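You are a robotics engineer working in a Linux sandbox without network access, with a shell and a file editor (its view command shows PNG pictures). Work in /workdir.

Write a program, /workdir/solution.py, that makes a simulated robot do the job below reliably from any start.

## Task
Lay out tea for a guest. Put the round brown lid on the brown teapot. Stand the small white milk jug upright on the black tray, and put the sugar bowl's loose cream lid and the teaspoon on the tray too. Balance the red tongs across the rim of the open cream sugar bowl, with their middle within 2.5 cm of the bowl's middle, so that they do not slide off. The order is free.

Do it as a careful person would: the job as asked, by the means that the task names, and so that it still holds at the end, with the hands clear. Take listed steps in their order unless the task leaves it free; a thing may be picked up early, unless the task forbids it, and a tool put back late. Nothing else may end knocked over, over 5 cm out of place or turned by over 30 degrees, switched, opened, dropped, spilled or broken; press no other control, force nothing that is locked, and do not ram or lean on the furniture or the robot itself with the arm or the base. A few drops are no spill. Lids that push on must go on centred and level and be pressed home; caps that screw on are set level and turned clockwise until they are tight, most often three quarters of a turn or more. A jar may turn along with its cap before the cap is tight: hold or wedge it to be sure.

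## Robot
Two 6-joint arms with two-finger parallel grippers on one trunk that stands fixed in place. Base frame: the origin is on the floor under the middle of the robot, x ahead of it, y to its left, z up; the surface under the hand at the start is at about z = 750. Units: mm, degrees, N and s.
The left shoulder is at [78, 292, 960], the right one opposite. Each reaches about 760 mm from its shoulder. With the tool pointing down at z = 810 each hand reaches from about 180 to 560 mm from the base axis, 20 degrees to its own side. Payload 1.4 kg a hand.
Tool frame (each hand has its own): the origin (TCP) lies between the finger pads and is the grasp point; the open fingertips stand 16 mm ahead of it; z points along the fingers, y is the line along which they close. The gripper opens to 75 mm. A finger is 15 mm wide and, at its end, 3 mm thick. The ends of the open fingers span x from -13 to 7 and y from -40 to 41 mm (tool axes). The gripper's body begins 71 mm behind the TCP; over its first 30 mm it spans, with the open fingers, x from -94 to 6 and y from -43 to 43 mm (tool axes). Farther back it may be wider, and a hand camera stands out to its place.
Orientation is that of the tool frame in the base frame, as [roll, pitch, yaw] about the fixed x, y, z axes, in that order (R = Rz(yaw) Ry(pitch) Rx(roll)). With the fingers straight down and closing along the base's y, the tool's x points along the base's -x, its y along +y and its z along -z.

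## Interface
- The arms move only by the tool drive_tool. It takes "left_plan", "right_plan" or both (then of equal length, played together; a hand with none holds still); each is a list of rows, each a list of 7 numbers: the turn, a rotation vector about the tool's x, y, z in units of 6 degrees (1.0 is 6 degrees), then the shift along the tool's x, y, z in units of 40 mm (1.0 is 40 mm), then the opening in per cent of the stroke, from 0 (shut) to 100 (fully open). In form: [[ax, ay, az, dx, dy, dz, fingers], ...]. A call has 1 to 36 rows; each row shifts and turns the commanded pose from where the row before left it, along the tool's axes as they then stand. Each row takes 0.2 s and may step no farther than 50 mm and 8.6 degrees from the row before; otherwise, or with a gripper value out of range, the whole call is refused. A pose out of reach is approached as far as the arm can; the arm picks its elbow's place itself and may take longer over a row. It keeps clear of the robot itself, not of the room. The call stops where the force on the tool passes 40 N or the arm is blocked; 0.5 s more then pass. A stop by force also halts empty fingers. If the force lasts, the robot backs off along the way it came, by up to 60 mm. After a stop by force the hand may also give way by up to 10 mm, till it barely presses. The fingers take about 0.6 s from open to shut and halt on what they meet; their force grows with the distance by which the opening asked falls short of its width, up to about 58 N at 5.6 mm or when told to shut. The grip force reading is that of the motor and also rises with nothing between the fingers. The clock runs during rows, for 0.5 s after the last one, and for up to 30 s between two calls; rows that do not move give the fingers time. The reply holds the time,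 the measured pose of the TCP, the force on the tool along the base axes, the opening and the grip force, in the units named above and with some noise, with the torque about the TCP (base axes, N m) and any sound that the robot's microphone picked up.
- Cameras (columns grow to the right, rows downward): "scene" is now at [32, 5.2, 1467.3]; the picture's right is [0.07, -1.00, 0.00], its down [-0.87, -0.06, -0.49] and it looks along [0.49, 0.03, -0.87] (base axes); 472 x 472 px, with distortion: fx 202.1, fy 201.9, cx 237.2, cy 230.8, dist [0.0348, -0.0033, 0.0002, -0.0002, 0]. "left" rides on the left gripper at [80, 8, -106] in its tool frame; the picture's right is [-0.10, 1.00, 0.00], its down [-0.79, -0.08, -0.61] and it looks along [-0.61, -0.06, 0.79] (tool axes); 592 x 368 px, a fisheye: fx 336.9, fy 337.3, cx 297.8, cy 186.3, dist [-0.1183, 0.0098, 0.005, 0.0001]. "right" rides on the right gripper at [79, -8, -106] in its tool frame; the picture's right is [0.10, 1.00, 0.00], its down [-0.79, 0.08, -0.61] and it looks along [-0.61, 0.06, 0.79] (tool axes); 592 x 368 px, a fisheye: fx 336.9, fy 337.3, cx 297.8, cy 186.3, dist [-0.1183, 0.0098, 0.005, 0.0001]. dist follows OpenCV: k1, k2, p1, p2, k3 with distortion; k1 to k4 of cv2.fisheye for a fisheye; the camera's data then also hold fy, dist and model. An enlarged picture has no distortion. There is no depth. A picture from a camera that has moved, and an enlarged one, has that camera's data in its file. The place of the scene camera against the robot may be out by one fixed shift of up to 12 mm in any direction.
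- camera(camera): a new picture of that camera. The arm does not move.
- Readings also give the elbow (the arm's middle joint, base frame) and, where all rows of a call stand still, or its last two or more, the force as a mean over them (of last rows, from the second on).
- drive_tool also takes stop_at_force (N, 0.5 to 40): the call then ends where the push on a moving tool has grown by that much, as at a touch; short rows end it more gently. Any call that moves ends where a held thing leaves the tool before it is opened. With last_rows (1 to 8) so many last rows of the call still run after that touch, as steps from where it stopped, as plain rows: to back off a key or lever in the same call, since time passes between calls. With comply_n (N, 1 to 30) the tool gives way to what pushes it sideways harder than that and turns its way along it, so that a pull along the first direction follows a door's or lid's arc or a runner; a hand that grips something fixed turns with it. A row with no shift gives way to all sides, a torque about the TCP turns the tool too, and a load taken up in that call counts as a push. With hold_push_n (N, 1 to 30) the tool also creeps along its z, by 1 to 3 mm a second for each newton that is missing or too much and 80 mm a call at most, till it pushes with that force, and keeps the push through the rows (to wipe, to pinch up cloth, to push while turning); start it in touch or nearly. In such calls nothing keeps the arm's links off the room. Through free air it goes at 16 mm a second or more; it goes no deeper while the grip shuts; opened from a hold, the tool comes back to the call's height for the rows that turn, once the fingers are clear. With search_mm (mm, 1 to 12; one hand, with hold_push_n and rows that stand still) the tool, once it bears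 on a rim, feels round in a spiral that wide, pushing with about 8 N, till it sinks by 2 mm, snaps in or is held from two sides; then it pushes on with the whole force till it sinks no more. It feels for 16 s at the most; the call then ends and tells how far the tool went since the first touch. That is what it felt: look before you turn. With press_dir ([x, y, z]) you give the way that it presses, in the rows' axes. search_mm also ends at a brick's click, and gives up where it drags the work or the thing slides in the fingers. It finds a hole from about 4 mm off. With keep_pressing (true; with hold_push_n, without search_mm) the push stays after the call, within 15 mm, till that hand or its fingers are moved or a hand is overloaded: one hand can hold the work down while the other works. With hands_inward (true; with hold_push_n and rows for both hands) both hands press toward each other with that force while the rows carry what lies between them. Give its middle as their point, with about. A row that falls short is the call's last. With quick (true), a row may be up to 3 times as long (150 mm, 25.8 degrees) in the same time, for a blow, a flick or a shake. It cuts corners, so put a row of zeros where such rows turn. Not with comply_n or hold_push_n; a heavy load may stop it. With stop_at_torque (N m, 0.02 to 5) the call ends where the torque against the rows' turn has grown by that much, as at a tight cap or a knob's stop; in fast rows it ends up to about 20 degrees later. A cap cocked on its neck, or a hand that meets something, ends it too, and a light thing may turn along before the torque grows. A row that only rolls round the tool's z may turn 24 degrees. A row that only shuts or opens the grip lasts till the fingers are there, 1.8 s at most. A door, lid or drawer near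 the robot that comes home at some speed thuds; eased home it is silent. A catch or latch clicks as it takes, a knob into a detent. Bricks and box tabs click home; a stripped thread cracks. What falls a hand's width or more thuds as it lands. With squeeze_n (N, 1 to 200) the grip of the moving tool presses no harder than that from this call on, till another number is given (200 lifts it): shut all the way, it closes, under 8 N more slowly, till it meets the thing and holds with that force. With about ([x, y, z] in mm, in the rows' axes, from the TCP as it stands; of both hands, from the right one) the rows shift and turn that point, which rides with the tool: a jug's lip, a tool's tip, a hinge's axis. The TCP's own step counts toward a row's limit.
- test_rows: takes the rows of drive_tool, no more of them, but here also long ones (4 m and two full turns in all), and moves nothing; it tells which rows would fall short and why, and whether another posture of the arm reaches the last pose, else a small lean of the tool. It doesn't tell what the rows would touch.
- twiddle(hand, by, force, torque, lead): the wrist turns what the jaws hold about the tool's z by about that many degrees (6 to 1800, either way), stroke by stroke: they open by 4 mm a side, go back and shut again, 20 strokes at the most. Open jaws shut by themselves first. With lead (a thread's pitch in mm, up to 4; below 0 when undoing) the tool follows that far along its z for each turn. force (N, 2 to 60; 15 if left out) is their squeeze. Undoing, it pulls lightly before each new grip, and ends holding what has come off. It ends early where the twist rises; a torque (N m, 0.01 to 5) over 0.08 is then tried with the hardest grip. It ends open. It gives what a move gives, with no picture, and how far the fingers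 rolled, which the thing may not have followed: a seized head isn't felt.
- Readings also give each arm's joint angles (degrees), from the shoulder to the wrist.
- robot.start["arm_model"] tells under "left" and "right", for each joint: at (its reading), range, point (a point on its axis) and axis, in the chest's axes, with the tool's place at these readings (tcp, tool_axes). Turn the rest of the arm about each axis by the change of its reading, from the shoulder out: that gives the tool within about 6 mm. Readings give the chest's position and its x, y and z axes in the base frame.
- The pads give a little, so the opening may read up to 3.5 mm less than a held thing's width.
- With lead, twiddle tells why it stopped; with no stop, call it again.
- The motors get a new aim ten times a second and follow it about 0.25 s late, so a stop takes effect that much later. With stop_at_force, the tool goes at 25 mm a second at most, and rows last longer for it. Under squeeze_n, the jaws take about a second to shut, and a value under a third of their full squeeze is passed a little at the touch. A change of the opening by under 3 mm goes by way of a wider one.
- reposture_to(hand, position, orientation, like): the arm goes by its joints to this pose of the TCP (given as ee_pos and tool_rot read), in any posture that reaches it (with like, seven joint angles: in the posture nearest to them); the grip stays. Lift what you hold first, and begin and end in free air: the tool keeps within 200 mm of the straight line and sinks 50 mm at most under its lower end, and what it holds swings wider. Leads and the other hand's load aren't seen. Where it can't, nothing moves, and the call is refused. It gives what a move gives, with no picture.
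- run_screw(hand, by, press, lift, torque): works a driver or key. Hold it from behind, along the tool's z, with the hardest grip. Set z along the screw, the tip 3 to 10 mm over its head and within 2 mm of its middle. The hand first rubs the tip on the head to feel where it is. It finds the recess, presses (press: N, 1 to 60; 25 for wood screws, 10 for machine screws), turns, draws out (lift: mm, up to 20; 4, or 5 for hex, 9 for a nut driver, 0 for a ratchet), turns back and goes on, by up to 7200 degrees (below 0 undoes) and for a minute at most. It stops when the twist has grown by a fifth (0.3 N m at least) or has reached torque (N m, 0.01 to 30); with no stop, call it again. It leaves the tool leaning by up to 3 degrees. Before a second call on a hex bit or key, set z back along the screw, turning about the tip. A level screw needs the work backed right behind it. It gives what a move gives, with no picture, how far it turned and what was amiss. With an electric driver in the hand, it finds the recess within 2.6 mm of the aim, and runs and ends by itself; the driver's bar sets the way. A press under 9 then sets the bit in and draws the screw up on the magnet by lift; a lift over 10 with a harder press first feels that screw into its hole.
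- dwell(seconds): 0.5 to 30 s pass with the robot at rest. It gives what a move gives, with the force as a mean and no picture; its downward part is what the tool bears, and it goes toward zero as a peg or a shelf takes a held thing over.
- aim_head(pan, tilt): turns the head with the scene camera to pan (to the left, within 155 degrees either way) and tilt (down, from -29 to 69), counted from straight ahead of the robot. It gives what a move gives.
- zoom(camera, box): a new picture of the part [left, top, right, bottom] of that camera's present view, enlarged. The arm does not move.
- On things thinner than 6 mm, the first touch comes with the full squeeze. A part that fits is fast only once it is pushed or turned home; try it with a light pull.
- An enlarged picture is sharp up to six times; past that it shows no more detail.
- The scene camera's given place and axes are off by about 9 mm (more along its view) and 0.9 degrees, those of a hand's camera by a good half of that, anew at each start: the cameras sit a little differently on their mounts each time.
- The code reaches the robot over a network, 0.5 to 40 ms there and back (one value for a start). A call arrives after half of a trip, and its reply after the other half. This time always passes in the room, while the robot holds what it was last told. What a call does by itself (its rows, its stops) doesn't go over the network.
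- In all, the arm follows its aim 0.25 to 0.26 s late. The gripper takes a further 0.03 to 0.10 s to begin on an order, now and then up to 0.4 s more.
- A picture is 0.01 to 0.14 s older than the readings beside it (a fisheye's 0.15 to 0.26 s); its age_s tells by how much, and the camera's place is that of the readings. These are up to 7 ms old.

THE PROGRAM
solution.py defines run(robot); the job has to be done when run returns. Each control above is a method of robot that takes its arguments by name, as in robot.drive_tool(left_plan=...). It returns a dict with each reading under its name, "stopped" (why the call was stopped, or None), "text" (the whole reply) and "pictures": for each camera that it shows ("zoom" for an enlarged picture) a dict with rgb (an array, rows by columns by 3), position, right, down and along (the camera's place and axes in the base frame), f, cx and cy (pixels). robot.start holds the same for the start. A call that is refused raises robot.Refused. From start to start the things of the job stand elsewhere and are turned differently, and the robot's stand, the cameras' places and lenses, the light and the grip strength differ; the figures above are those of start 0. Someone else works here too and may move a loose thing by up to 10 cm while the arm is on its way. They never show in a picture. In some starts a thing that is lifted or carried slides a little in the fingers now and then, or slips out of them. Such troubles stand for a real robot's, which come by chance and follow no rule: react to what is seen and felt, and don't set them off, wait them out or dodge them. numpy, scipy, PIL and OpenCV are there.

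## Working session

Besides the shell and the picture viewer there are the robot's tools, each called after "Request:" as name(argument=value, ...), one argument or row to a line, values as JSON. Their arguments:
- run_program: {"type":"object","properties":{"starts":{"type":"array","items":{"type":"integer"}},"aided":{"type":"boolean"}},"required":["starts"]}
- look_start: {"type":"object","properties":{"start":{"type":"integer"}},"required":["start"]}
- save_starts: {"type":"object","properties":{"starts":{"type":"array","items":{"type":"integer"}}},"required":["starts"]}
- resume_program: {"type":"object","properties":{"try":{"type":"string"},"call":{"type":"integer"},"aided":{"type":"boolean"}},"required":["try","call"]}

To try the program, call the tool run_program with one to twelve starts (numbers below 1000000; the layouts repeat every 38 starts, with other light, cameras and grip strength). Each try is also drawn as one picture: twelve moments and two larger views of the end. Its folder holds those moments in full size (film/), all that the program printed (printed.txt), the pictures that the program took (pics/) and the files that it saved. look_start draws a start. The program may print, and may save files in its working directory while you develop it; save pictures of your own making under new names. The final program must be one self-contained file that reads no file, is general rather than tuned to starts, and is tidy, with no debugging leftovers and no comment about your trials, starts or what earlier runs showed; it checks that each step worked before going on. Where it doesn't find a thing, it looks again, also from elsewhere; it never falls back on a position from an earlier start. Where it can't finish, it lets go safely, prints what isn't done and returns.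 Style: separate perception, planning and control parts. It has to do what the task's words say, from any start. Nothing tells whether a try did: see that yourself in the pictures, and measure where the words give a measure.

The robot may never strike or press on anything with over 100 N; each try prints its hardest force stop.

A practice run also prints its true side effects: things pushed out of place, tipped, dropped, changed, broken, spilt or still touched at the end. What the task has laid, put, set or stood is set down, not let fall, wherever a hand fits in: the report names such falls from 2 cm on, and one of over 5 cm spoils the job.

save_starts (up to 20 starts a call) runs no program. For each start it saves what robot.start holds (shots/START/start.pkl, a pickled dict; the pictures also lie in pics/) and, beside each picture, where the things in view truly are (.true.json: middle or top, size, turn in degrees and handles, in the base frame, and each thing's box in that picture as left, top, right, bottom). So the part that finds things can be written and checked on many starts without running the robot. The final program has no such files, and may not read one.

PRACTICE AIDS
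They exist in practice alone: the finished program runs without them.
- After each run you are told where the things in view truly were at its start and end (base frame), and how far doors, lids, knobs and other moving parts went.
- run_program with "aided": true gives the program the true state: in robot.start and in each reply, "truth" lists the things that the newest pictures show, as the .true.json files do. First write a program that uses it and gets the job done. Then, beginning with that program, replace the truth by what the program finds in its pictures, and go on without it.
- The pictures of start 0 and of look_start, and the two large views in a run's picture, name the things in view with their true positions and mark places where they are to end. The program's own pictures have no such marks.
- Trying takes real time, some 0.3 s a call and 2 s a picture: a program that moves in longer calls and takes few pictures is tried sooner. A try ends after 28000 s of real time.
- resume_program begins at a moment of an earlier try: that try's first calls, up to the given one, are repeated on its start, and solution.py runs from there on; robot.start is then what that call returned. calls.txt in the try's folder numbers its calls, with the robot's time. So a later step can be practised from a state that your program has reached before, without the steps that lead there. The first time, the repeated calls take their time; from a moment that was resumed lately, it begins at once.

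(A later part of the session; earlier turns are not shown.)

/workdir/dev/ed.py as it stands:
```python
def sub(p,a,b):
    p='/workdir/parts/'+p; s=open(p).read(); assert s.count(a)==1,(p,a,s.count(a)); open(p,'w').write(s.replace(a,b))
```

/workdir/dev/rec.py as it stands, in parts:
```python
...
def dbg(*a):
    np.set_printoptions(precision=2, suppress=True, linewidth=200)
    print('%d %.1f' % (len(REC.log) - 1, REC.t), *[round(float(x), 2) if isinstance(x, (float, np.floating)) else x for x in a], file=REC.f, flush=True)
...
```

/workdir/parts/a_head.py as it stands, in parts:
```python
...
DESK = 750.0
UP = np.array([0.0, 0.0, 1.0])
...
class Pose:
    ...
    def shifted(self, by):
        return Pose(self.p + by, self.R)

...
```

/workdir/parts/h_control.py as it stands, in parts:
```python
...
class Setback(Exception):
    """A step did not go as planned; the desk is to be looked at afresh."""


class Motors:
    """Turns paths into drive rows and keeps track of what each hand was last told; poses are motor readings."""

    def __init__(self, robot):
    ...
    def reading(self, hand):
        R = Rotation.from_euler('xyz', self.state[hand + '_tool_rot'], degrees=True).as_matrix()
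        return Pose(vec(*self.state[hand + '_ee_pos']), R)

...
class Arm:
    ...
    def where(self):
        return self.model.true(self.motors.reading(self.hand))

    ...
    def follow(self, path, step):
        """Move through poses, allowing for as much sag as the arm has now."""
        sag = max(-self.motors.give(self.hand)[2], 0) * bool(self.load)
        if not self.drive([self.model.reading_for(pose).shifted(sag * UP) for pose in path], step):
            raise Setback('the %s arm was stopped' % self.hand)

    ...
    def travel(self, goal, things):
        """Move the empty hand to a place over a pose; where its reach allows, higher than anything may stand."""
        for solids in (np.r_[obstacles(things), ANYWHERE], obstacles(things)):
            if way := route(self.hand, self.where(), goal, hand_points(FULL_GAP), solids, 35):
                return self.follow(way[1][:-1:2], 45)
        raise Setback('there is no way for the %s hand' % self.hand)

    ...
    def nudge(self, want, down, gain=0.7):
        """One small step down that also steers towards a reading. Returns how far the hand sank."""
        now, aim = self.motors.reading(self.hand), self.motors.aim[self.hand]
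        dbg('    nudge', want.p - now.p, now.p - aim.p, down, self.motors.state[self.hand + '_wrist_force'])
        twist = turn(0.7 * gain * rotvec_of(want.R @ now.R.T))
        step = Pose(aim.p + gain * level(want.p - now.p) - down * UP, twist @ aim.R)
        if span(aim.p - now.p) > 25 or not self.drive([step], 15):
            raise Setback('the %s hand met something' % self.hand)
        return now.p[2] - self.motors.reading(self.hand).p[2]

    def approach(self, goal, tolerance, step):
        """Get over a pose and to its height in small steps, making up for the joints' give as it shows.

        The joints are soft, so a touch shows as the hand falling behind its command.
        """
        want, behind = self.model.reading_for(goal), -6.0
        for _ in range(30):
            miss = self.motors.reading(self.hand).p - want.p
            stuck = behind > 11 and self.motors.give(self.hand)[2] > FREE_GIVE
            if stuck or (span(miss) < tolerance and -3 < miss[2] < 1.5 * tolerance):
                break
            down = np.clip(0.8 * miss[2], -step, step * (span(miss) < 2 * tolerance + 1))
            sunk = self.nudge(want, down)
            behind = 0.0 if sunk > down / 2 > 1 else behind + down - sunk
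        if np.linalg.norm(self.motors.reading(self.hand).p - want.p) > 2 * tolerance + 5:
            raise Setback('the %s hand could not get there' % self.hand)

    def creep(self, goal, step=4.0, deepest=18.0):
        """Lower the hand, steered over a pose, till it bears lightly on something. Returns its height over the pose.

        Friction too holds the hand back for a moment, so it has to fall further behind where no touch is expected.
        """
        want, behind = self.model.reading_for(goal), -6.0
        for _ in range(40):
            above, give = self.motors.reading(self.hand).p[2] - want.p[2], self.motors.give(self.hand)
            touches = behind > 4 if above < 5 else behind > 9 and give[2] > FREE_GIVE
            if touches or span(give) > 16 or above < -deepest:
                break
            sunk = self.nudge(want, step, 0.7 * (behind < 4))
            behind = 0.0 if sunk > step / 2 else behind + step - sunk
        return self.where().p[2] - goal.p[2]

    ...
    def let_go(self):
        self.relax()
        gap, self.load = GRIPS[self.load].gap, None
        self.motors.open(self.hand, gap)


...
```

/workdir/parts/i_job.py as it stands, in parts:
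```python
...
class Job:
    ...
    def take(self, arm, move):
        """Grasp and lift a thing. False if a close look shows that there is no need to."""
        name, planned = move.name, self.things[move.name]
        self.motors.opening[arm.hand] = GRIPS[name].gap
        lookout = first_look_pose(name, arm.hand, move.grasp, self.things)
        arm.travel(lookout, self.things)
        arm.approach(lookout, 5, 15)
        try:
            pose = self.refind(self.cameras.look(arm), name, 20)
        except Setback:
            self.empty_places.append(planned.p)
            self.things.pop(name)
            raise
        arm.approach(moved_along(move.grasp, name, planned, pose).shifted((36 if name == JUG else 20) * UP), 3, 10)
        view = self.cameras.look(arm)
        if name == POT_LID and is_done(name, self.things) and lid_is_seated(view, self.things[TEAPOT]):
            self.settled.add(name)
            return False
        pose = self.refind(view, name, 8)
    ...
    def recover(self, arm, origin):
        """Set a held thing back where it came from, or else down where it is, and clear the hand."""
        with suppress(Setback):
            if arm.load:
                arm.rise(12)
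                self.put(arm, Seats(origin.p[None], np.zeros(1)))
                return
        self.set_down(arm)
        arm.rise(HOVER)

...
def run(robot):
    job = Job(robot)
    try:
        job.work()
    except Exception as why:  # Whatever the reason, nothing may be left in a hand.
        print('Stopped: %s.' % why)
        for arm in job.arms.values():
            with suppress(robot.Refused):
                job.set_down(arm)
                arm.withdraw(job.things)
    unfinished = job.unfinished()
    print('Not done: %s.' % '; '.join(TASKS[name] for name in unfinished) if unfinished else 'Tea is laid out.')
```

```bash
cd /workdir; cat parts/e_hand.py parts/e_scene.py
```

```text
# ---- The gripper in its own camera ----

def hide_gripper(view, mount, gap):
    """Mark the fingers, the gripper's body and the lens's dark corners as not valid in a hand view."""
    own = view.seen_from(mount)
    height, width = view.valid.shape
    mask = np.zeros((height, width), np.uint8)
    body = np.concatenate([line((x, -70, -62), (x, 70, -62), 9) for x in (7, -94)])
    for part in (finger_points(gap, -1), finger_points(gap, 1), body):
        cv2.fillConvexPoly(mask, cv2.convexHull(np.round(own.project(part)).astype(np.int32)), 1)
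    u, v = np.meshgrid(np.arange(width), np.arange(height))
    view.valid = (cv2.dilate(mask, np.ones((7, 7))) == 0) & (np.hypot(u - view.centre[0], v - view.centre[1]) < 315)


def find_mount(views, mount):
    """The camera's place in tool axes, from where the open fingertips show in several of its pictures."""
    brightest = np.max([view.rgb.mean(2) for view in views], 0)
    own = views[0].seen_from(mount)
    across, offsets = [], []
    for apex in FINGER_APEXES:
        corner = own.project(apex) - 36
        grid = corner + np.stack(np.meshgrid(np.arange(0, 72, 0.25), np.arange(0, 84, 0.25)), -1)
        patch = sample(brightest, grid)
        dark = patch < (np.percentile(patch, 4) + np.percentile(patch, 70)) / 2
        labels = cv2.connectedComponents(dark.astype(np.uint8))[1]
        finger = labels == np.argmax(np.bincount(labels[-1][dark[-1]], minlength=2))
        top = np.argmax(finger.any(1))
        ray = own.rays(vec(grid[top:top + 4][finger[top:top + 4]][:, 0].mean(), grid[top, 0, 1]))[0]
        across.append(np.eye(3) - np.outer(ray, ray))
        offsets.append(across[-1] @ apex)
    place = np.linalg.lstsq(np.concatenate(across), np.concatenate(offsets), rcond=None)[0]
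    miss = np.linalg.norm(np.concatenate(across) @ place - np.concatenate(offsets))
    return Pose(place, mount.R) if miss < 2.0 and np.linalg.norm(place - mount.p) < 28 else None


# ---- The whole desk ----

# The height at which each thing that may stand on the tray shows best.
SEEN_AT = {JUG: 98.6, BOWL_LID: 8.0, POT_LID: 8.0, SPOON: 8.0, TONGS: 17.0}


def at_level(view, name, pose, z):
    """The pose of a thing seen at `pose` if it truly stands at height z."""
    x, y, _ = view.at_height(view.project(pose.apply(SEEN_AT[name] * UP)), z + SEEN_AT[name])[0]
    return Pose(vec(x, y, z), pose.R)


def still_at(plan, name, guess, reach=12, before=()):
    """The pose of a round thing that a plan view shows near a guess, or None."""
    seen = guess and sight_close(plan, name, guess, reach, 0.0, 0.0, before)
    return standing(*seen.pose.p) if seen and seen.support > 0.55 else None


def find_teapot(plan, known):
    """The teapot's pose and whether its lid is on it; the pose is None if it isn't found."""
    if pose := find_round(plan, TEAPOT):
        return pose, False
    blobs = peaks(blur(plan.layer('brown'), 25), 2, 90)
    guesses = [standing(*plan.at_height(pixel, DESK + 55)[0, :2]) for pixel in blobs]
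    for guess in filter(None, [known] + guesses):
        lid = lid_on(guess)
        pose = still_at(plan, POT_LID, lid, 20) or still_at(plan, TEAPOT, guess, 20, [(POT_LID, lid)])
        if pose and has_colour(plan, POT_LID, lid_on(teapot := standing(*pose.p[:2])), 8):
            return teapot, True
    return None, False


def desk_outline(plan):
    """The convex outline, in pixels, of the largest desk-coloured patch of a plan view."""
    grey = (np.abs(plan.layer('red')) < 0.12) & (np.abs(plan.layer('blue')) < 0.2)
    plain = cv2.erode((plan.valid & grey & (plan.layer('light') > -0.45)).astype(np.uint8), np.ones((7, 7)))
    patches = cv2.findContours(plain, cv2.RETR_EXTERNAL, cv2.CHAIN_APPROX_SIMPLE)[0]
    return cv2.convexHull(max(patches, key=cv2.contourArea, default=np.zeros((1, 1, 2), np.int32)))


def find_spoon(plan, things, known, doubts, least):
    """The likeliest spoon that scores at least `least`, or None.

    It lies on the desk or the tray, clear of the other things, with like ground on both sides. The place
    where it last was speaks for it; the places in `doubts`, which a close look has shown empty, against it.
    """
    others, desk, best = obstacles(things, TRAY), desk_outline(plan), None
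    found = STENCILS[SPOON].search(plan, DESK, np.arange(0, 360, 5.0), count=10)
    if known:
        found.append(STENCILS[SPOON].refine(plan, at_level(plan, SPOON, known, DESK), 20, 12))
    for pose, score in found:
        ground = [np.nan_to_num(plan.values('light', pose.apply(line((-60, y, 0), (10, y, 0), 15)))) for y in (-10, 10)]
        score -= 0.3 * min(abs(np.median(ground[0] - ground[1])), 1)
        score += 0.15 * bool(known and span(pose.p - known.p) < 25)
        score -= 0.2 * sum(span(pose.p - place) < 25 for place in doubts)
        lies = (cv2.pointPolygonTest(desk, plan.project(pose.p).tolist(), True) > 8
                or (TRAY in things and on_tray(things[TRAY], pose.p)))
        if score > least and lies and clearance(pose.apply(line((-60, 0, 0), (60, 0, 0), 13)), others) > -2:
            best, least = pose, score
    dbg('  spoon', least)
    return best


def rest_spoon(plan, pose, tray):
    """The pose of a spoon that was found as if it lay on the desk, though it may lie on the tray or over its rim."""
    found = []
    for balance in (-5.5, 25.5):
        guess = pose
        for reach in (16, 6):
            guess, score = STENCILS[SPOON].refine(plan, spoon_at_rest(guess, tray, balance), reach, 8)
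        found.append((score, guess))
    return max(found, key=lambda item: item[0])[1]


def find_tray(plan, known):
    """The likeliest tray, or None; the place where it last was speaks for it."""
    found = [(score + 0.15 * bool(known and span(pose.p - known.p) < 25), pose)
             for pose, score in STENCILS[TRAY].search(plan, DESK, np.arange(0, 180, 4.0), shrink=4)]
    score, pose = max(found, key=lambda item: item[0])
    return pose if score > 0.55 else None


def find_tongs(plan, things):
    pose, score = STENCILS[TONGS].search(plan, DESK, np.arange(0, 360, 7.5))[0]
    if score < 0.35:
        return None
    raised = at_level(plan, TONGS, pose, DESK + TONGS_SEAT)
    if BOWL in things and span(raised.p - things[BOWL].p) < 55:
        pose, score = STENCILS[TONGS].refine(plan, raised, 12, 5)
    dbg('  tongs', score)
    return pose


def read_desk(plan, known, doubts, least):
    """The poses of all things of the job that a plan view shows; `known` tells where they last were."""
    things, plain = {}, plan.without('scarlet')
    if tray := find_tray(plan, known.get(TRAY)):
        things[TRAY] = tray
    for name in (BOWL, JUG, BOWL_LID):
        others = [pose for other, pose in things.items() if pose and other != TRAY]
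        things[name] = still_at(plain, name, known.get(name)) or find_round(plain, name, others)
    things[TEAPOT], covered = find_teapot(plan, known.get(TEAPOT))
    things[POT_LID] = lid_on(things[TEAPOT]) if covered else find_round(plan, POT_LID)
    things = {name: pose for name, pose in things.items() if pose}
    for name in YAW_STENCILS.keys() & things.keys():
        things[name] = standing(*things[name].p, find_yaw(plan, name, things[name].p))
    if tongs := find_tongs(plan, things):
        things[TONGS] = tongs
    if spoon := find_spoon(plan, things, known.get(SPOON), doubts, least):
        things[SPOON] = rest_spoon(plan, spoon, tray) if tray else spoon
    for name in (SEEN_AT.keys() - {SPOON}) & things.keys():
        if tray and things[name].p[2] < TRAY_FLOOR and on_tray(tray, things[name].p):
            things[name] = at_level(plan, name, things[name], TRAY_FLOOR)
    return things


def bare_places(plan):
    """Places on the near part of the desk round which a plan view shows nothing but the desk."""
    places = block(np.arange(300, 541, 30), np.arange(-150, 301, 30), [DESK])
    patch = np.r_[25 * ROUND[::6], 50 * ROUND[::3], 75 * ROUND[::2]] + places[:, None]
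    limits = {'light': 0.6, 'red': 0.12, 'blue': 0.2}
    odd = sum(np.abs(plan.values(layer, patch)) > limit for layer, limit in limits.items())
    return places[(odd > 0).mean(1) < 0.05]


# ---- Close looks ----

def sight_tipped(view, name, place, reach):
    """A lid that may lie askew, as on the edge of the teapot's opening or on another thing."""
    guesses = [standing(*place)] + [Pose(place + 4 * UP, turn(16 * axis)) for axis in ROUND[::9]]
    return max((sight_close(view, name, guess, reach, 4.0, 4.0) for guess in guesses), key=lambda seen: seen.support)


def locate(view, name, things, reach, before=()):
    """The pose of a thing within about `reach` mm of its known place in a hand view, or None."""
    guess = things[name]
    if support_of(name, guess.p[2]) == TEAPOT:
        seen = sight_tipped(view, name, lid_on(things[TEAPOT]).p, 12)
        return seen.pose if seen.support > 0.35 else None
    if name in RIMS:
        view = view.without('scarlet')
        seen = sight_close(view, name, guess, reach, 4.0, 0.5, before)
        pose = guess.shifted(rim_centre(name, seen.pose) - rim_centre(name, guess))
        dbg('  locate', name, seen.support, pose.p - guess.p, seen.pose.R[:2, 2])
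        if name in LIDS and seen.support < 0.7:
            tipped = sight_tipped(view, name, guess.p, reach)
            dbg('  tipped', tipped.support, tipped.pose.p - guess.p, tipped.pose.R[:2, 2])
            if tipped.support > max(seen.support + 0.12, 0.55):
                return tipped.pose
        return pose if seen.support > 0.45 else None
    x, y, z = guess.p
    plan = plan_view([view], view.pose.p, (x - 130, x + 130), (y - 130, y + 130), z=z + SEEN_AT[name])
    plan.valid = cv2.erode(plan.valid.astype(np.uint8), np.ones((5, 5))) > 0
    pose, score = STENCILS[name].refine(plan, guess, reach, reach / (7 if lies_flat(guess) else 3))
    dbg('  locate', name, score, pose.p - guess.p, wrap(bearing(pose.R[:, 0]) - bearing(guess.R[:, 0])))
    return pose if score > (0.4 if name == SPOON else 0.3) else None


def grazing_error(tool):
    """How much nearer the teapot's opening seems than it is, where a flat hand sees it nearly edge on."""
    return 7 * ramp(np.degrees(np.arcsin(-tool.R[2, 0])), 46, 61)


def lid_is_seated(view, teapot):
    """Whether a hand view shows the lid level and, across the line of sight, where it sits on the teapot."""
    lid = sight_tipped(view, POT_LID, lid_on(teapot).p, 12)
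    pot = sight_close(view, TEAPOT, teapot, 10, 3.0, 0.5, [(POT_LID, lid.pose)])
    centre = rim_centre(POT_LID, lid.pose)
    off = np.cross(centre - rim_centre(POT_LID, lid_on(pot.pose)), unit(centre - view.pose.p))
    tilt = np.degrees(np.arccos(lid.pose.R[2, 2]))
    dbg('  check lid', lid.support, tilt, pot.support, np.linalg.norm(off))
    return bool(lid.support > 0.35 and tilt < 5 and np.linalg.norm(off) < 7)


def tray_is_at(view, tray, place, before):
    """Whether the tray's sides near a place are where expected, as far as the things in `before` leave them in view."""
    brightness = blur(view.rgb.mean(2), 2)
    for outward in heading(vec(0, 90, 180, 270)):
        edge = (outward + np.linspace(-0.8, 0.8, 17)[:, None] * np.cross(UP, outward)) * [*TRAY_HALF, 0]
        probes = tray.apply(edge + vec(-20 * outward + 10 * UP, 20 * outward, 20 * outward + 20 * UP)[:, None])
        pixels = view.project(probes)
        shown = view.shows(pixels).all(0) & (span(tray.apply(edge) - place) < 150)
        for other in before:
            shown &= ~hidden_by(*other, view.pose.p, probes.reshape(-1, 3), 4.0).reshape(3, -1).any(0)
        inside, *outside = sample(brightness, pixels)[:, shown]
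        dbg('  tray', shown.sum(), np.sum(np.max(outside, 0) > 1.5 * inside + 8))
        if shown.sum() > 4 and np.mean(np.max(outside, 0) > 1.5 * inside + 8) < 0.3:
            return False
    return True


# ---- Things in the hand; views and poses are in tool axes ----

def pivoted(held, angle):
    """A held thing's pose once it has turned between the pads."""
    R = turn([0, angle, 0])
    return Pose(PAD - R @ PAD, R) @ held


def round_in_hand(view, name, held):
    """How a round thing sits in the hand now; as before if the view doesn't tell.

    The jug's rim shows nearly edge on and says little about its tilt, so it takes more to believe that it has turned.
    """
    reach, rise, lean, caution = (6, 2.0, 0.5, 0.02) if name == JUG else (10, 5.0, 5.0, 0.005)
    sightings = {angle: sight_close(view, name, pivoted(held, angle), reach, rise, lean) for angle in range(-24, 25, 8)}
    seen = sightings[max(sightings, key=lambda angle: sightings[angle].support - caution * abs(angle))]
    dbg('  held', seen.support, seen.pose.apply(GRIPS[name].point), 'tilt', rotvec_of(seen.pose.R @ held.R.T))
    return seen.pose if seen.support > 0.45 else held


def tongs_in_hand(view, first, held):
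    """How the squeezed tongs sit in the hand now, given the view and their pose from when they were grasped."""
    def red_along(view, pose):
        pixels = view.project(pose.apply(strip))
        red = ramp(sample(view.layer('red'), pixels).max(0), 0.4, 0.75)
        return np.where(pixels[..., 1].min(0) > 0, red, np.nan)

    def slid(angle, x, z):
        return pivoted(held, angle).shifted(vec(x, 0, z))

    strip = block(np.arange(-120, 121, 1.5), np.arange(-12, 13, 2), [18]).reshape(13, -1, 3)
    red, best = red_along(first, held), np.zeros(3)
    for step in (3, 1):
        slides = best + step * block(np.arange(-12, 13), np.arange(-4, 5), np.arange(-2, 4))
        misfits = vec(*[np.nanmean((red_along(view, slid(*slide)) - red) ** 2) for slide in slides])
        best = slides[np.argmin(misfits + slides**2 @ [2e-5, 1e-4, 2e-4])]
    dbg('  held', best, misfits.min())
    return slid(*best)
```

```bash
cd /workdir; cat dev/ed.py; cat dev/rec.py; cat dev/sum.py; cat dev/f.sh; cat runs/033_start141/printed.txt
```

```text
def sub(p,a,b):
    p='/workdir/parts/'+p; s=open(p).read(); assert s.count(a)==1,(p,a,s.count(a)); open(p,'w').write(s.replace(a,b))


import pickle, time, traceback
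class Rec:
    def __init__(s, robot):
        s._r = robot; s.start = robot.start; s.Refused = robot.Refused; s.log = [('start', s._clean(robot.start))]; s.f = open('dbg.txt', 'w'); s.t = 0; s.last = {}; s.potyaw = 0
    def _clean(s, r):
        d = {k: v for k, v in r.items() if k != 'pictures'}; d['pictures'] = {k: dict(v) for k, v in r.get('pictures', {}).items()}; return d
    def tr(s, d):
        T = {t['name']: t for t in d.get('truth') or [] if 'centre' in t and 'yaw' in t}
        for n, t in T.items():
            if n not in SHAPES: continue
            now = np.r_[t['centre'], t.get('tilt') or 0]
            if n in s.last and np.abs(now - s.last[n]).max() > (0.5 if n == 'teapot lid' else 1.5):
                extra = now[:3] - vec(*s.last['teapot'][:2], 0) - 2.8 * heading(s.potyaw) if n == 'teapot lid' and 'teapot' in s.last and now[2] > 830 else ''
                print('%d        TRUE' % len(s.log), n, now, t['yaw'], extra, file=s.f, flush=True)
            if n not in s.last or np.abs(now - s.last[n]).max() > (0.5 if n == 'teapot lid' else 1.5): s.last[n] = now
            if n == 'teapot': s.potyaw = t['yaw']
    def __getattr__(s, name):
        def call(**kw):
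            r = getattr(s._r, name)(**kw); d = s._clean(r); d['args'] = kw; s.tr(d); s.log.append((name, d)); s.t = r.get('time_s', s.t); return r
        return call
REC = None
def dbg(*a):
    np.set_printoptions(precision=2, suppress=True, linewidth=200)
    print('%d %.1f' % (len(REC.log) - 1, REC.t), *[round(float(x), 2) if isinstance(x, (float, np.floating)) else x for x in a], file=REC.f, flush=True)
_run = run
OUT = []; _J = []; _pp = lambda p: (p.p, p.R)
_init, _look, _desk = Job.__init__, Cameras.look, Cameras.desk
def _init2(j, r): _init(j, r); _J.append(j)
def _things(): return {n: _pp(p) for n, p in _J[-1].things.items()} if _J else {}
def _look2(c, arm):
    v = _look(c, arm); OUT.append(dict(i=len(REC.log) - 1, kind='hand', hand=arm.hand, pose=_pp(v.pose), tool=_pp(arm.where()), mount=_pp(arm.model.mount), gap=c.motors.gap(arm.hand), things=_things(), truth=REC.log[-1][1].get('truth'), load=arm.load, held=arm.held and _pp(arm.held))); return v
def _desk2(c):
    i = len(REC.log); v = _desk(c); OUT.append(dict(i=i, kind='plan', head=c.head.copy(), things=_things(), truth=REC.log[i][1].get('truth'))); return v
Job.__init__, Cameras.look, Cameras.desk = _init2, _look2, _desk2
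def run(robot):
    global REC
    REC = Rec(robot)
    try: _run(REC)
    except Exception:
        dbg(traceback.format_exc()); print('CRASH', traceback.format_exc()[-300:])
    finally:
        pickle.dump(REC.log, open('log.pkl', 'wb')); pickle.dump(OUT, open('views.pkl', 'wb'))
"""one line per run: final truth checks"""
import sys,glob,pickle,numpy as np,re
for d in sorted(glob.glob('/workdir/runs/%s_*'%sys.argv[1])):
    t=open(d+'/dbg.txt').read()
    f=lambda pat:' '.join(re.findall(pat,t))
    print(d[14:],'| lid',f(r'lid above (\S+)'),'| touch',f(r'touch (\S+)'),'| check',f(r'check lid (\S+ \S+)'),'| minloc',min(re.findall(r'locate [a-z ]+ ([\d.]+)',t) or ['']),'| spoon',f(r'  spoon (\S+)'),'|',f(r'(?m)^(\d+) \S+ (?:SETBACK|      stop)'))
#!/bin/bash
# f.sh run from to [pattern to drop]
awk -v a=$2 -v b=$3 '$1+0>=a && $1+0<=b' /workdir/runs/$1/dbg.txt | grep -v -E "${4:-nudge| miss |creep|survey|mount|calib|   tongs 0|   spoon [01]}" | cut -c1-${W:-170}
Stopped: None.
Not done: the teaspoon is not on the tray; the milk jug is not on the tray; the tongs are not across the sugar bowl.
```

```bash
cd /workdir/dev; cat > e1.py <<'EOF'
from ed import sub
sub('h_control.py', '''    """A step did not go as planned; the desk is to be looked at afresh."""
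''', '''    """A step did not go as planned; the desk is to be looked at afresh."""


class Hindrance(Setback):
    """A hand did not get where it was sent."""
''')
sub('h_control.py', "raise Setback('the %s hand met something' % self.hand)", "raise Hindrance('the %s hand met something' % self.hand)")
sub('h_control.py', "raise Setback('the %s hand could not get there' % self.hand)", "raise Hindrance('the %s hand could not get there' % self.hand)")
sub('h_control.py', "raise Setback('the %s arm was stopped' % self.hand)", "raise Hindrance('the %s arm was stopped' % self.hand)")
sub('h_control.py', "raise Setback('there is no way for the %s hand' % self.hand)", "raise Hindrance('there is no way for the %s hand' % self.hand)")
sub('h_control.py', '''        with suppress(Setback):
            self.approach(self.where().shifted(min(by, 24) * UP), 4, 7)''', '''        with suppress(Hindrance):
            self.approach(self.where().shifted(min(by, 24) * UP), 4, 7)''')
sub('h_control.py', '''        except Setback:
            now = self.motors.reading(self.hand)''', '''        except Hindrance:
            now = self.motors.reading(self.hand)''')
sub('h_control.py', '''        for _ in range(40):
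            above, give''', '''        for _ in range(80):
            above, give''')
sub('i_job.py', '''        with suppress(Setback):
            if arm.load:
                arm.creep(arm.where().shifted((DESK - (arm.where() @ arm.held).p[2]) * UP))
                arm.let_go()
''', '''        """Lower a held thing till something bears it, and let go."""
        if arm.load:
            with suppress(Setback):
                with suppress(Hindrance):
                    arm.creep(arm.where().shifted((DESK - (arm.where() @ arm.held).p[2]) * UP))
                arm.let_go()
''')
sub('i_job.py', '''        print('Stopped: %s.' % why)
''', '''        print('Stopped: %s.' % why)
        dbg(traceback.format_exc())
''')
EOF
PYTHONPATH=. python3 e1.py; cd ..; ./build.sh; cat parts/b_view.py parts/c_rims.py
```

```text
# ======================================================================================
# Perception
# ======================================================================================

class View:
    """A picture with its camera: projects points, casts rays and holds derived images."""

    def __init__(self, picture):
        self.rgb = np.asarray(picture['rgb'], np.float32)
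        u, _, v = np.linalg.svd(np.c_[picture['right'], picture['down'], picture['along']])
        self.pose = Pose(vec(*picture['position']), u @ v)
        self.focal = vec(picture['f'], picture.get('fy', picture['f']))
        self.centre = vec(picture['cx'], picture['cy'])
        self.dist = picture.get('dist')
        self.fisheye = picture.get('model') == 'fisheye'
        self.valid = np.ones(self.rgb.shape[:2], bool)
        self.layers = {}

    def seen_from(self, pose):
        """The same picture, taken to be seen from another camera pose."""
        other = copy.copy(self)
        other.pose = pose
        return other

    def project(self, points):
        q = self.pose.local(points)
        x, y, z, k = q[..., 0], q[..., 1], q[..., 2], self.dist
        if self.fisheye:
            r = np.hypot(x, y)
            t = np.minimum(np.arctan2(r, z), 1.6)
            scale = t * (1 + k[0] * t**2 + k[1] * t**4 + k[2] * t**6 + k[3] * t**8) / np.maximum(r, 1e-9)
            u, v = x * scale, y * scale
        else:
            u, v = x / np.maximum(z, 1.0), y / np.maximum(z, 1.0)
            if k is not None:
                r2 = np.minimum(u * u + v * v, 5.0)
                scale = 1 + k[0] * r2 + k[1] * r2**2 + k[4] * r2**3
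                u, v = (u * scale + 2 * k[2] * u * v + k[3] * (r2 + 2 * u * u),
                        v * scale + k[2] * (r2 + 2 * v * v) + 2 * k[3] * u * v)
        return np.stack([u, v], -1) * self.focal + self.centre

    def rays(self, pixels):
        n, k = (np.atleast_2d(pixels) - self.centre) / self.focal, self.dist
        if self.fisheye:
            r = np.linalg.norm(n, axis=1)
            t = r.copy()
            for _ in range(20):
                t = r / (1 + k[0] * t**2 + k[1] * t**4 + k[2] * t**6 + k[3] * t**8)
            d = np.c_[n * (np.sin(t) / np.maximum(r, 1e-9))[:, None], np.cos(t)]
        else:
            if k is not None:
                n = cv2.undistortPoints(n[:, None], np.eye(3), np.array(k))[:, 0]
            d = np.c_[n, np.ones(len(n))]
        return d / np.linalg.norm(d, axis=1)[:, None] @ self.pose.R.T

    def at_height(self, pixels, z):
        d = self.rays(pixels)
        return self.pose.p + d * ((z - self.pose.p[2]) / d[:, 2])[:, None]

    def shows(self, pixels, border=1):
        height, width = self.valid.shape
        u, v = pixels[..., 0], pixels[..., 1]
        inside = (u >= border) & (u <= width - 1 - border) & (v >= border) & (v <= height - 1 - border)
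        return inside & self.valid[np.clip(v, 0, height - 1).astype(int), np.clip(u, 0, width - 1).astype(int)]

    def layer(self, name):
        """One colour feature as an image, on a log scale on which the desk is about zero."""
        if name not in self.layers:
            self.layers[name] = np.ascontiguousarray(LAYERS[name](self), np.float32)
        return self.layers[name]

    def values(self, name, points):
        """A layer's values at 3D points; NaN where they are out of view."""
        pixels = self.project(points)
        return np.where(self.shows(pixels), sample(self.layer(name), pixels), np.nan)

    def without(self, layer):
        """The same view with the places where a layer is high marked as not valid."""
        other = copy.copy(self)
        other.valid = self.valid & (cv2.dilate(self.layer(layer), np.ones((7, 7))) < 0.5)
        return other


def sample(image, pixels):
    grid = np.clip(pixels, -9, 9999).astype(np.float32).reshape(-1, pixels.shape[-2], 2)
    found = cv2.remap(image, grid[..., 0], grid[..., 1], cv2.INTER_LINEAR, borderMode=cv2.BORDER_REPLICATE)
    return found.reshape(pixels.shape[:-1] + image.shape[2:])


def blur(image, sigma):
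    return cv2.GaussianBlur(image, (0, 0), sigma)


def log_colour(view):
    """Log colour relative to the desk, which is the commonest of the brighter colours."""
    pixels = view.rgb[view.valid][::7]
    desk = np.median(pixels[pixels.sum(1) >= np.percentile(pixels.sum(1), 45)], 0)
    return np.log((blur(view.rgb, 0.8) / desk + 0.07) / 1.07)


def glints(view):
    """Where a small highlight on something dark is near."""
    light, patch = view.layer('light'), cv2.getStructuringElement(cv2.MORPH_ELLIPSE, (13, 13))
    ground = cv2.morphologyEx(light, cv2.MORPH_OPEN, patch)
    return cv2.dilate(ramp(light - ground, 0.4, 0.9) * ramp(light, -0.6, -0.1) * ramp(ground, -0.4, -0.7), patch)


def edge_directions(view, faint):
    """Edges as (cos, sin) of twice their normal's angle, at most of unit length; `faint` ones get half that."""
    dy, dx = np.gradient(view.layer('colour'), axis=(0, 1))
    dx, dy = (np.dstack([d / 1.7, 1.15 * (d - d.mean(2, keepdims=True))]) for d in (dx, dy))
    xx, yy, xy = (blur((a * b).sum(2), 1.0) for a, b in ((dx, dx), (dy, dy), (dx, dy)))
    return np.dstack([xx - yy, 2 * xy]) / (xx + yy + faint**2)[..., None] * view.valid[..., None]


LAYERS = {
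    'colour': log_colour,
    'light': lambda v: np.log(np.exp(v.layer('colour')).mean(2)),
    'dark': lambda v: -v.layer('light'),
    'red': lambda v: v.layer('colour')[..., 0] - v.layer('colour')[..., 1],
    'blue': lambda v: v.layer('colour')[..., 2] - v.layer('colour')[..., 0],
    'brown': lambda v: ramp(v.layer('red'), 0.15, 0.3) * ramp(v.layer('blue'), -0.25, -0.45),
    'scarlet': lambda v: ramp(v.layer('red'), 0.6, 1.1),
    'black': lambda v: ramp(v.layer('light'), -0.8, -1.4),
    'china': lambda v: ramp(v.layer('blue'), 0.03, 0.15) + 0.5 * ramp(v.layer('light'), 0.0, 0.3),
    'edges': lambda v: edge_directions(v, 0.02),
    'bold edges': lambda v: edge_directions(v, 0.08),
    'glint': glints,
}


def plan_view(views, eye, x_range, y_range, step=1.0, z=DESK):
    """Redraw views that share one eye as if it looked straight down; a pixel is `step` mm at height z."""
    xs, ys = np.arange(x_range[1], x_range[0], -step), np.arange(y_range[1], y_range[0], -step)
    grid = np.stack(np.broadcast_arrays(xs[:, None], ys[None, :], z), -1)
    total, weight = np.zeros(grid.shape, np.float32), np.zeros(grid.shape[:2], np.float32)
    for view in views:
        pixels = view.project(grid)
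        size = vec(*view.rgb.shape[1::-1])
        inward = np.minimum(pixels, size - pixels).min(-1)
        w = view.shows(pixels) * np.clip(inward / 20, 0.01, 1) * (view.focal[0] / 200) ** 4
        total += w[..., None] * sample(view.rgb, pixels)
        weight += w
    plan = View(dict(rgb=total / np.maximum(weight, 1e-9)[..., None], position=eye,
                     right=[0, -1, 0], down=[-1, 0, 0], along=[0, 0, -1], f=(eye[2] - z) / step,
                     cx=(ys[0] - eye[1]) / step, cy=(xs[0] - eye[0]) / step))
    plan.valid = weight > 0
    return plan


def match_exposure(tile, overview):
    """Scale an enlarged picture's colours to those of the whole picture."""
    height, width = tile.rgb.shape[:2]
    pixels = np.stack(np.meshgrid(np.arange(4.0, width, 8), np.arange(4.0, height, 8)), -1)
    there = overview.project(tile.pose.p + 1000 * tile.rays(pixels.reshape(-1, 2))).reshape(pixels.shape)
    own = sample(blur(tile.rgb, 3), pixels).reshape(-1, 3)
    other = sample(overview.rgb, there).reshape(-1, 3)
    good = (np.minimum(own, other).min(1) > 25) & (np.maximum(own, other).max(1) < 240)
    if good.sum() > 50:
        tile.rgb = tile.rgb * np.median(other[good] / own[good], 0)


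# ---- Round things are found and measured by their outlines ----

def ring_contour(ring, eye):
    """Where sight lines from an eye graze a ring, and the normals there; all in the thing's frame."""
    around = ROUND if ring.radius > 10 else ROUND[::3]
    circle = ring.radius * around + ring.height * UP
    sight = circle - eye
    normals = unit(np.abs(sight[:, 2:]) * around - np.sign(sight[:, 2:]) * (sight * around).sum(1, keepdims=True) * UP)
    return circle + ring.side * ring.tube * normals, normals


def flank_contour(flank, eye):
    profile = CubicSpline(*flank)
    z = np.linspace(flank[0][0], flank[0][-1], 26)
    radius, slope = profile(z), profile(z, 1)
    cosine = (radius - slope * (z - eye[2])) / span(eye)
    grazed = np.tile(np.abs(cosine) < 1, 2)
    angle = np.degrees(np.arccos(np.clip(cosine, -1, 1)))
    around = heading(bearing(eye) + np.r_[angle, -angle])[grazed]
    z, radius, slope = (np.tile(a, 2)[grazed, None] for a in (z, radius, slope))
    return radius * around + z * UP, unit(around - slope * UP)


def hidden_by(name, pose, eye, points, margin):
    """Which points a round thing's body, grown by `margin`, hides from an eye."""
    (heights, radii), rim = FLANKS[name], RIMS[name][0]
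    if name in LIDS:
        heights, radii = (0, 6, 6.5, *heights, 40), (32, 32, rim.radius + rim.tube, *radii, 7)
    probes = pose.local(points + np.arange(2, 130, 1.5)[:, None, None] * unit(eye - points))
    outside = np.maximum(np.maximum(heights[0] - probes[..., 2], probes[..., 2] - heights[-1]),
                         span(probes) - np.interp(probes[..., 2], heights, radii))
    return outside.min(0) < margin


def contours(view, name, pose, close, before=()):
    """A round thing's outlines as (layer, points, normals) in its own frame.

    From afar these are its rims. From close by they are all its outlines that neither the thing itself nor the
    (name, pose) pairs in `before` hide, and they may be lighter or darker than their background.
    """
    eye = pose.local(view.pose.p)
    if not close:
        return [(ring.layer, *ring_contour(ring, eye)) for ring in RIMS[name]]
    parts = [ring_contour(ring, eye) for ring in RIMS[name] + BEADS.get(name, ())] + [flank_contour(FLANKS[name], eye)]
    points, normals = map(np.concatenate, zip(*parts))
    hidden = hidden_by(name, pose, view.pose.p, pose.apply(points), -1.0)
    for other in before:
        hidden |= hidden_by(*other, view.pose.p, pose.apply(points), 1.5)
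    return [('colour', points[~hidden], normals[~hidden])]


def drawn(view, pose, points, normals):
    """The pixels of contour points and their normals in the picture."""
    pixels = view.project(pose.apply(points))
    return pixels, unit(view.project(pose.apply(points + 0.1 * normals)) - pixels)


def outline(view, ring, pose):
    return drawn(view, pose, *ring_contour(ring, pose.local(view.pose.p)))


def trace(view, layer, pixels, normals, reach):
    """The offsets along their normals of the steps in the picture near some pixels; NaN where there is none."""
    steps = np.arange(-reach - 1, reach + 1.01, 0.5)
    probes = pixels[:, None] + steps[None, :, None] * normals[:, None]
    along = normals[:, None, ::-1] * [1, -1]
    sideways = (-1.5, 0, 1.5) if layer == 'colour' else (0,)
    profile = np.mean([sample(view.layer(layer), probes + side * along) for side in sideways], 0)
    fall = profile[:, :-2] - profile[:, 2:]
    if layer == 'colour':
        fall = np.sqrt((fall**2).mean(-1) + 4 * fall.var(-1))
    best = np.argmax(fall * np.exp(-0.5 * (steps[1:-1] / reach) ** 2), 1)
    rows, inner = np.arange(len(fall)), np.clip(best, 1, fall.shape[1] - 2)
    before, peak, after = fall[rows, inner - 1], fall[rows, inner], fall[rows, inner + 1]
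    fine = np.clip(0.5 * (before - after) / np.minimum(before - 2 * peak + after, -1e-6), -1, 1)
    good = view.shows(probes).all(1) & (best == inner) & (peak > 0.015)
    return np.where(good, steps[1:-1][inner] + 0.5 * fine, np.nan)


@dataclass
class Sighting:
    """A round thing as measured in one view, and the share of its outlines that the picture bears out."""
    pose: Pose
    support: float


def fit_round(view, name, guess, rise=0.0, lean=0.0, close=False, before=()):
    """Fit a round thing's pose to its outlines; `rise` (mm) and `lean` (degrees) say how far those may differ."""
    pivot = RIMS[name][0].height * UP
    spread = vec(20.0, 20.0, max(rise, 0.01), max(lean, 0.01), max(lean, 0.01))

    def posed(x):
        x = x * spread
        R = guess.R @ turn([x[3], x[4], 0.0])
        return Pose(guess.apply(pivot + x[:3]) - R @ pivot, R)

    def gaps(x):
        return ((view.project(posed(x).apply(points)) - found) * across).sum(1)

    x = np.zeros(5)
    for reach in (5, 3, 2):
        traced = []
        for layer, points, normals in contours(view, name, posed(x), close, before):
            pixels, across = drawn(view, posed(x), points, normals)
            traced.append((points, across, pixels + trace(view, layer, pixels, across, reach)[:, None] * across))
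        points, across, found = map(np.concatenate, zip(*traced))
        count, good = len(points), np.isfinite(found[:, 0])
        points, across, found = points[good], across[good], found[good]
        for _ in range(4):
            miss = gaps(x)
            slope = np.stack([gaps(x + 0.01 * e) - miss for e in np.eye(5)], 1) / 0.01
            weight = 2 / (1 + (miss / (0.3 * reach)) ** 2)
            x -= np.linalg.solve(slope.T * weight @ slope + np.eye(5), slope.T @ (weight * miss) + x)
    return Sighting(posed(x), (np.abs(gaps(x)) < 0.9).sum() / count)


def edge_weights(view, pose, points, normals):
    """What an image of edge directions holds where its edges run along an outline."""
    x, y = drawn(view, pose, points, normals)[1].T
    return np.c_[x * x - y * y, 2 * x * y]


def weighted_mean(view, image, points, weights):
    """The mean of an image times weights over points (..., n, 3); it counts for less where few are in view."""
    pixels = view.project(points)
    shown = view.shows(pixels)
    values = (sample(image, pixels).reshape(*shown.shape, -1) * weights).sum(-1)
    return (values * shown).sum(-1) / np.maximum(shown.sum(-1), 0.6 * len(weights))


def agreement(view, name, pose, before=(), shifts=np.zeros((1, 3)), spread=0.5):
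    """How well a close view's edges run along a round thing's outlines, up to 1, for each shift of the thing."""
    _, points, normals = contours(view, name, pose, True, before)[0]
    return weighted_mean(view, blur(view.layer('edges'), spread), pose.apply(points) + shifts[:, None],
                         edge_weights(view, pose, points, normals))


def sight_close(view, name, guess, reach, rise=4.0, lean=0.5, before=()):
    """The best sighting of a round thing within `reach` mm of a guess in a hand view."""
    steps = np.arange(-reach, reach + 0.1, 2.0)
    shifts = block(steps, steps, np.arange(-1.5 * rise, 1.5 * rise + 0.1, 2))
    votes = agreement(view, name, guess, before, shifts, 2.0) - 0.016 * (shifts[:, 2] / max(rise, 1)) ** 2
    found = []
    for _ in range(3):
        shift = shifts[votes.argmax()]
        votes[np.linalg.norm(shifts - shift, axis=1) < 7] = -1
        pose = fit_round(view, name, guess.shifted(shift), rise, lean, True, before).pose
        found.append(Sighting(pose, agreement(view, name, pose, before)[0]))
    return max(found, key=lambda seen: seen.support)


def slopes(view, layer):
    """Directions in which a layer falls, as two images of at most unit length."""
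    key = 'slopes ' + layer
    if key not in view.layers:
        dy, dx = np.gradient(blur(view.layer(layer), 1.2))
        length = np.hypot(dx, dy) + 0.012
        view.layers[key] = np.stack([-dx, -dy]) / length * view.valid
    return view.layers[key]


def rim_votes(view, name, pose, reach=None):
    """How well the rim fits, from -1 to 1, when shifted by whole pixels; the middle is the unshifted rim.

    With no `reach` the result is as large as the picture and holds the fit of a rim centred on each pixel.
    """
    votes = 0.0
    for ring in RIMS[name]:
        pixels, normals = outline(view, ring, pose)
        middle = np.round(view.project(pose.apply(ring.height * UP))).astype(int)
        offsets = np.clip(np.round(pixels).astype(int) - middle, -300, 300)
        half = np.abs(offsets).max()
        for image, weights in zip(slopes(view, ring.layer), normals.T):
            kernel = np.zeros((2 * half + 1,) * 2, np.float32)
            np.add.at(kernel, (offsets[:, 1] + half, offsets[:, 0] + half), weights / len(ROUND) / len(RIMS[name]))
            if reach is None:
                votes = votes + cv2.filter2D(image, -1, kernel, borderType=cv2.BORDER_CONSTANT)
            else:
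                size = 2 * (reach + half) + 1
                shift = np.float32([[1, 0, reach + half - middle[0]], [0, 1, reach + half - middle[1]]])
                votes = votes + cv2.matchTemplate(cv2.warpAffine(image, shift, (size, size)), kernel, cv2.TM_CCORR)
    return votes


def peaks(image, count, apart):
    """The pixels of the highest values, at least `apart` pixels from each other."""
    image, found = image.copy(), []
    for _ in range(count):
        pixel = cv2.minMaxLoc(image)[3]
        found.append(vec(*pixel))
        cv2.circle(image, pixel, apart, -9.0, -1)
    return found


def disc_colour(view, pose, height, inner, outer):
    """Median light, red and blue over a ring-shaped patch of a thing."""
    points = pose.apply(np.linspace(inner, outer, 6)[:, None, None] * ROUND[::2] + height * UP)
    return vec(*[np.nanmedian(np.r_[view.values(name, points).ravel(), 0]) for name in ('light', 'red', 'blue')])


# Lowest and highest light, red and blue inside each rim.
RIM_COLOURS = {
    POT_LID: ((-1.25, 0.23, -1.0), (-0.3, 0.5, -0.45)),
    BOWL_LID: ((0.05, -0.15, 0.02), (0.8, 0.03, 0.25)),
    TEAPOT: ((-3.0, 0.1, -1.2), (-1.6, 0.9, -0.1)),
    BOWL: ((-1.1, -0.12, -0.2), (0.0, 0.08, 0.3)),
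    JUG: ((-1.2, -0.12, 0.04), (-0.1, 0.04, 0.35)),
}


def has_colour(view, name, pose, height):
    lowest, highest = RIM_COLOURS[name]
    colour = disc_colour(view, pose, height, 8, RIMS[name][0].radius - 7)
    return np.all(colour > lowest) and np.all(colour < highest)


def find_round(plan, name, others=()):
    """The likeliest pose of a round thing anywhere on the desk in a plan view, but not at one of `others`; or None."""
    height = RIMS[name][0].height
    votes = rim_votes(plan, name, standing(*plan.pose.p[:2]))
    best, best_score = None, 0.38
    for pixel in peaks(votes, 12, 20):
        pose = standing(*plan.at_height(pixel, DESK + height)[0, :2])
        if has_colour(plan, name, pose, height) and all(span(pose.p - other.p) > 45 for other in others):
            pose = fit_round(plan, name, pose).pose
            score = agreement(plan, name, pose, spread=1.0)[0]
            if score > best_score:
                best, best_score = standing(*pose.p[:2]), score
    return best
```

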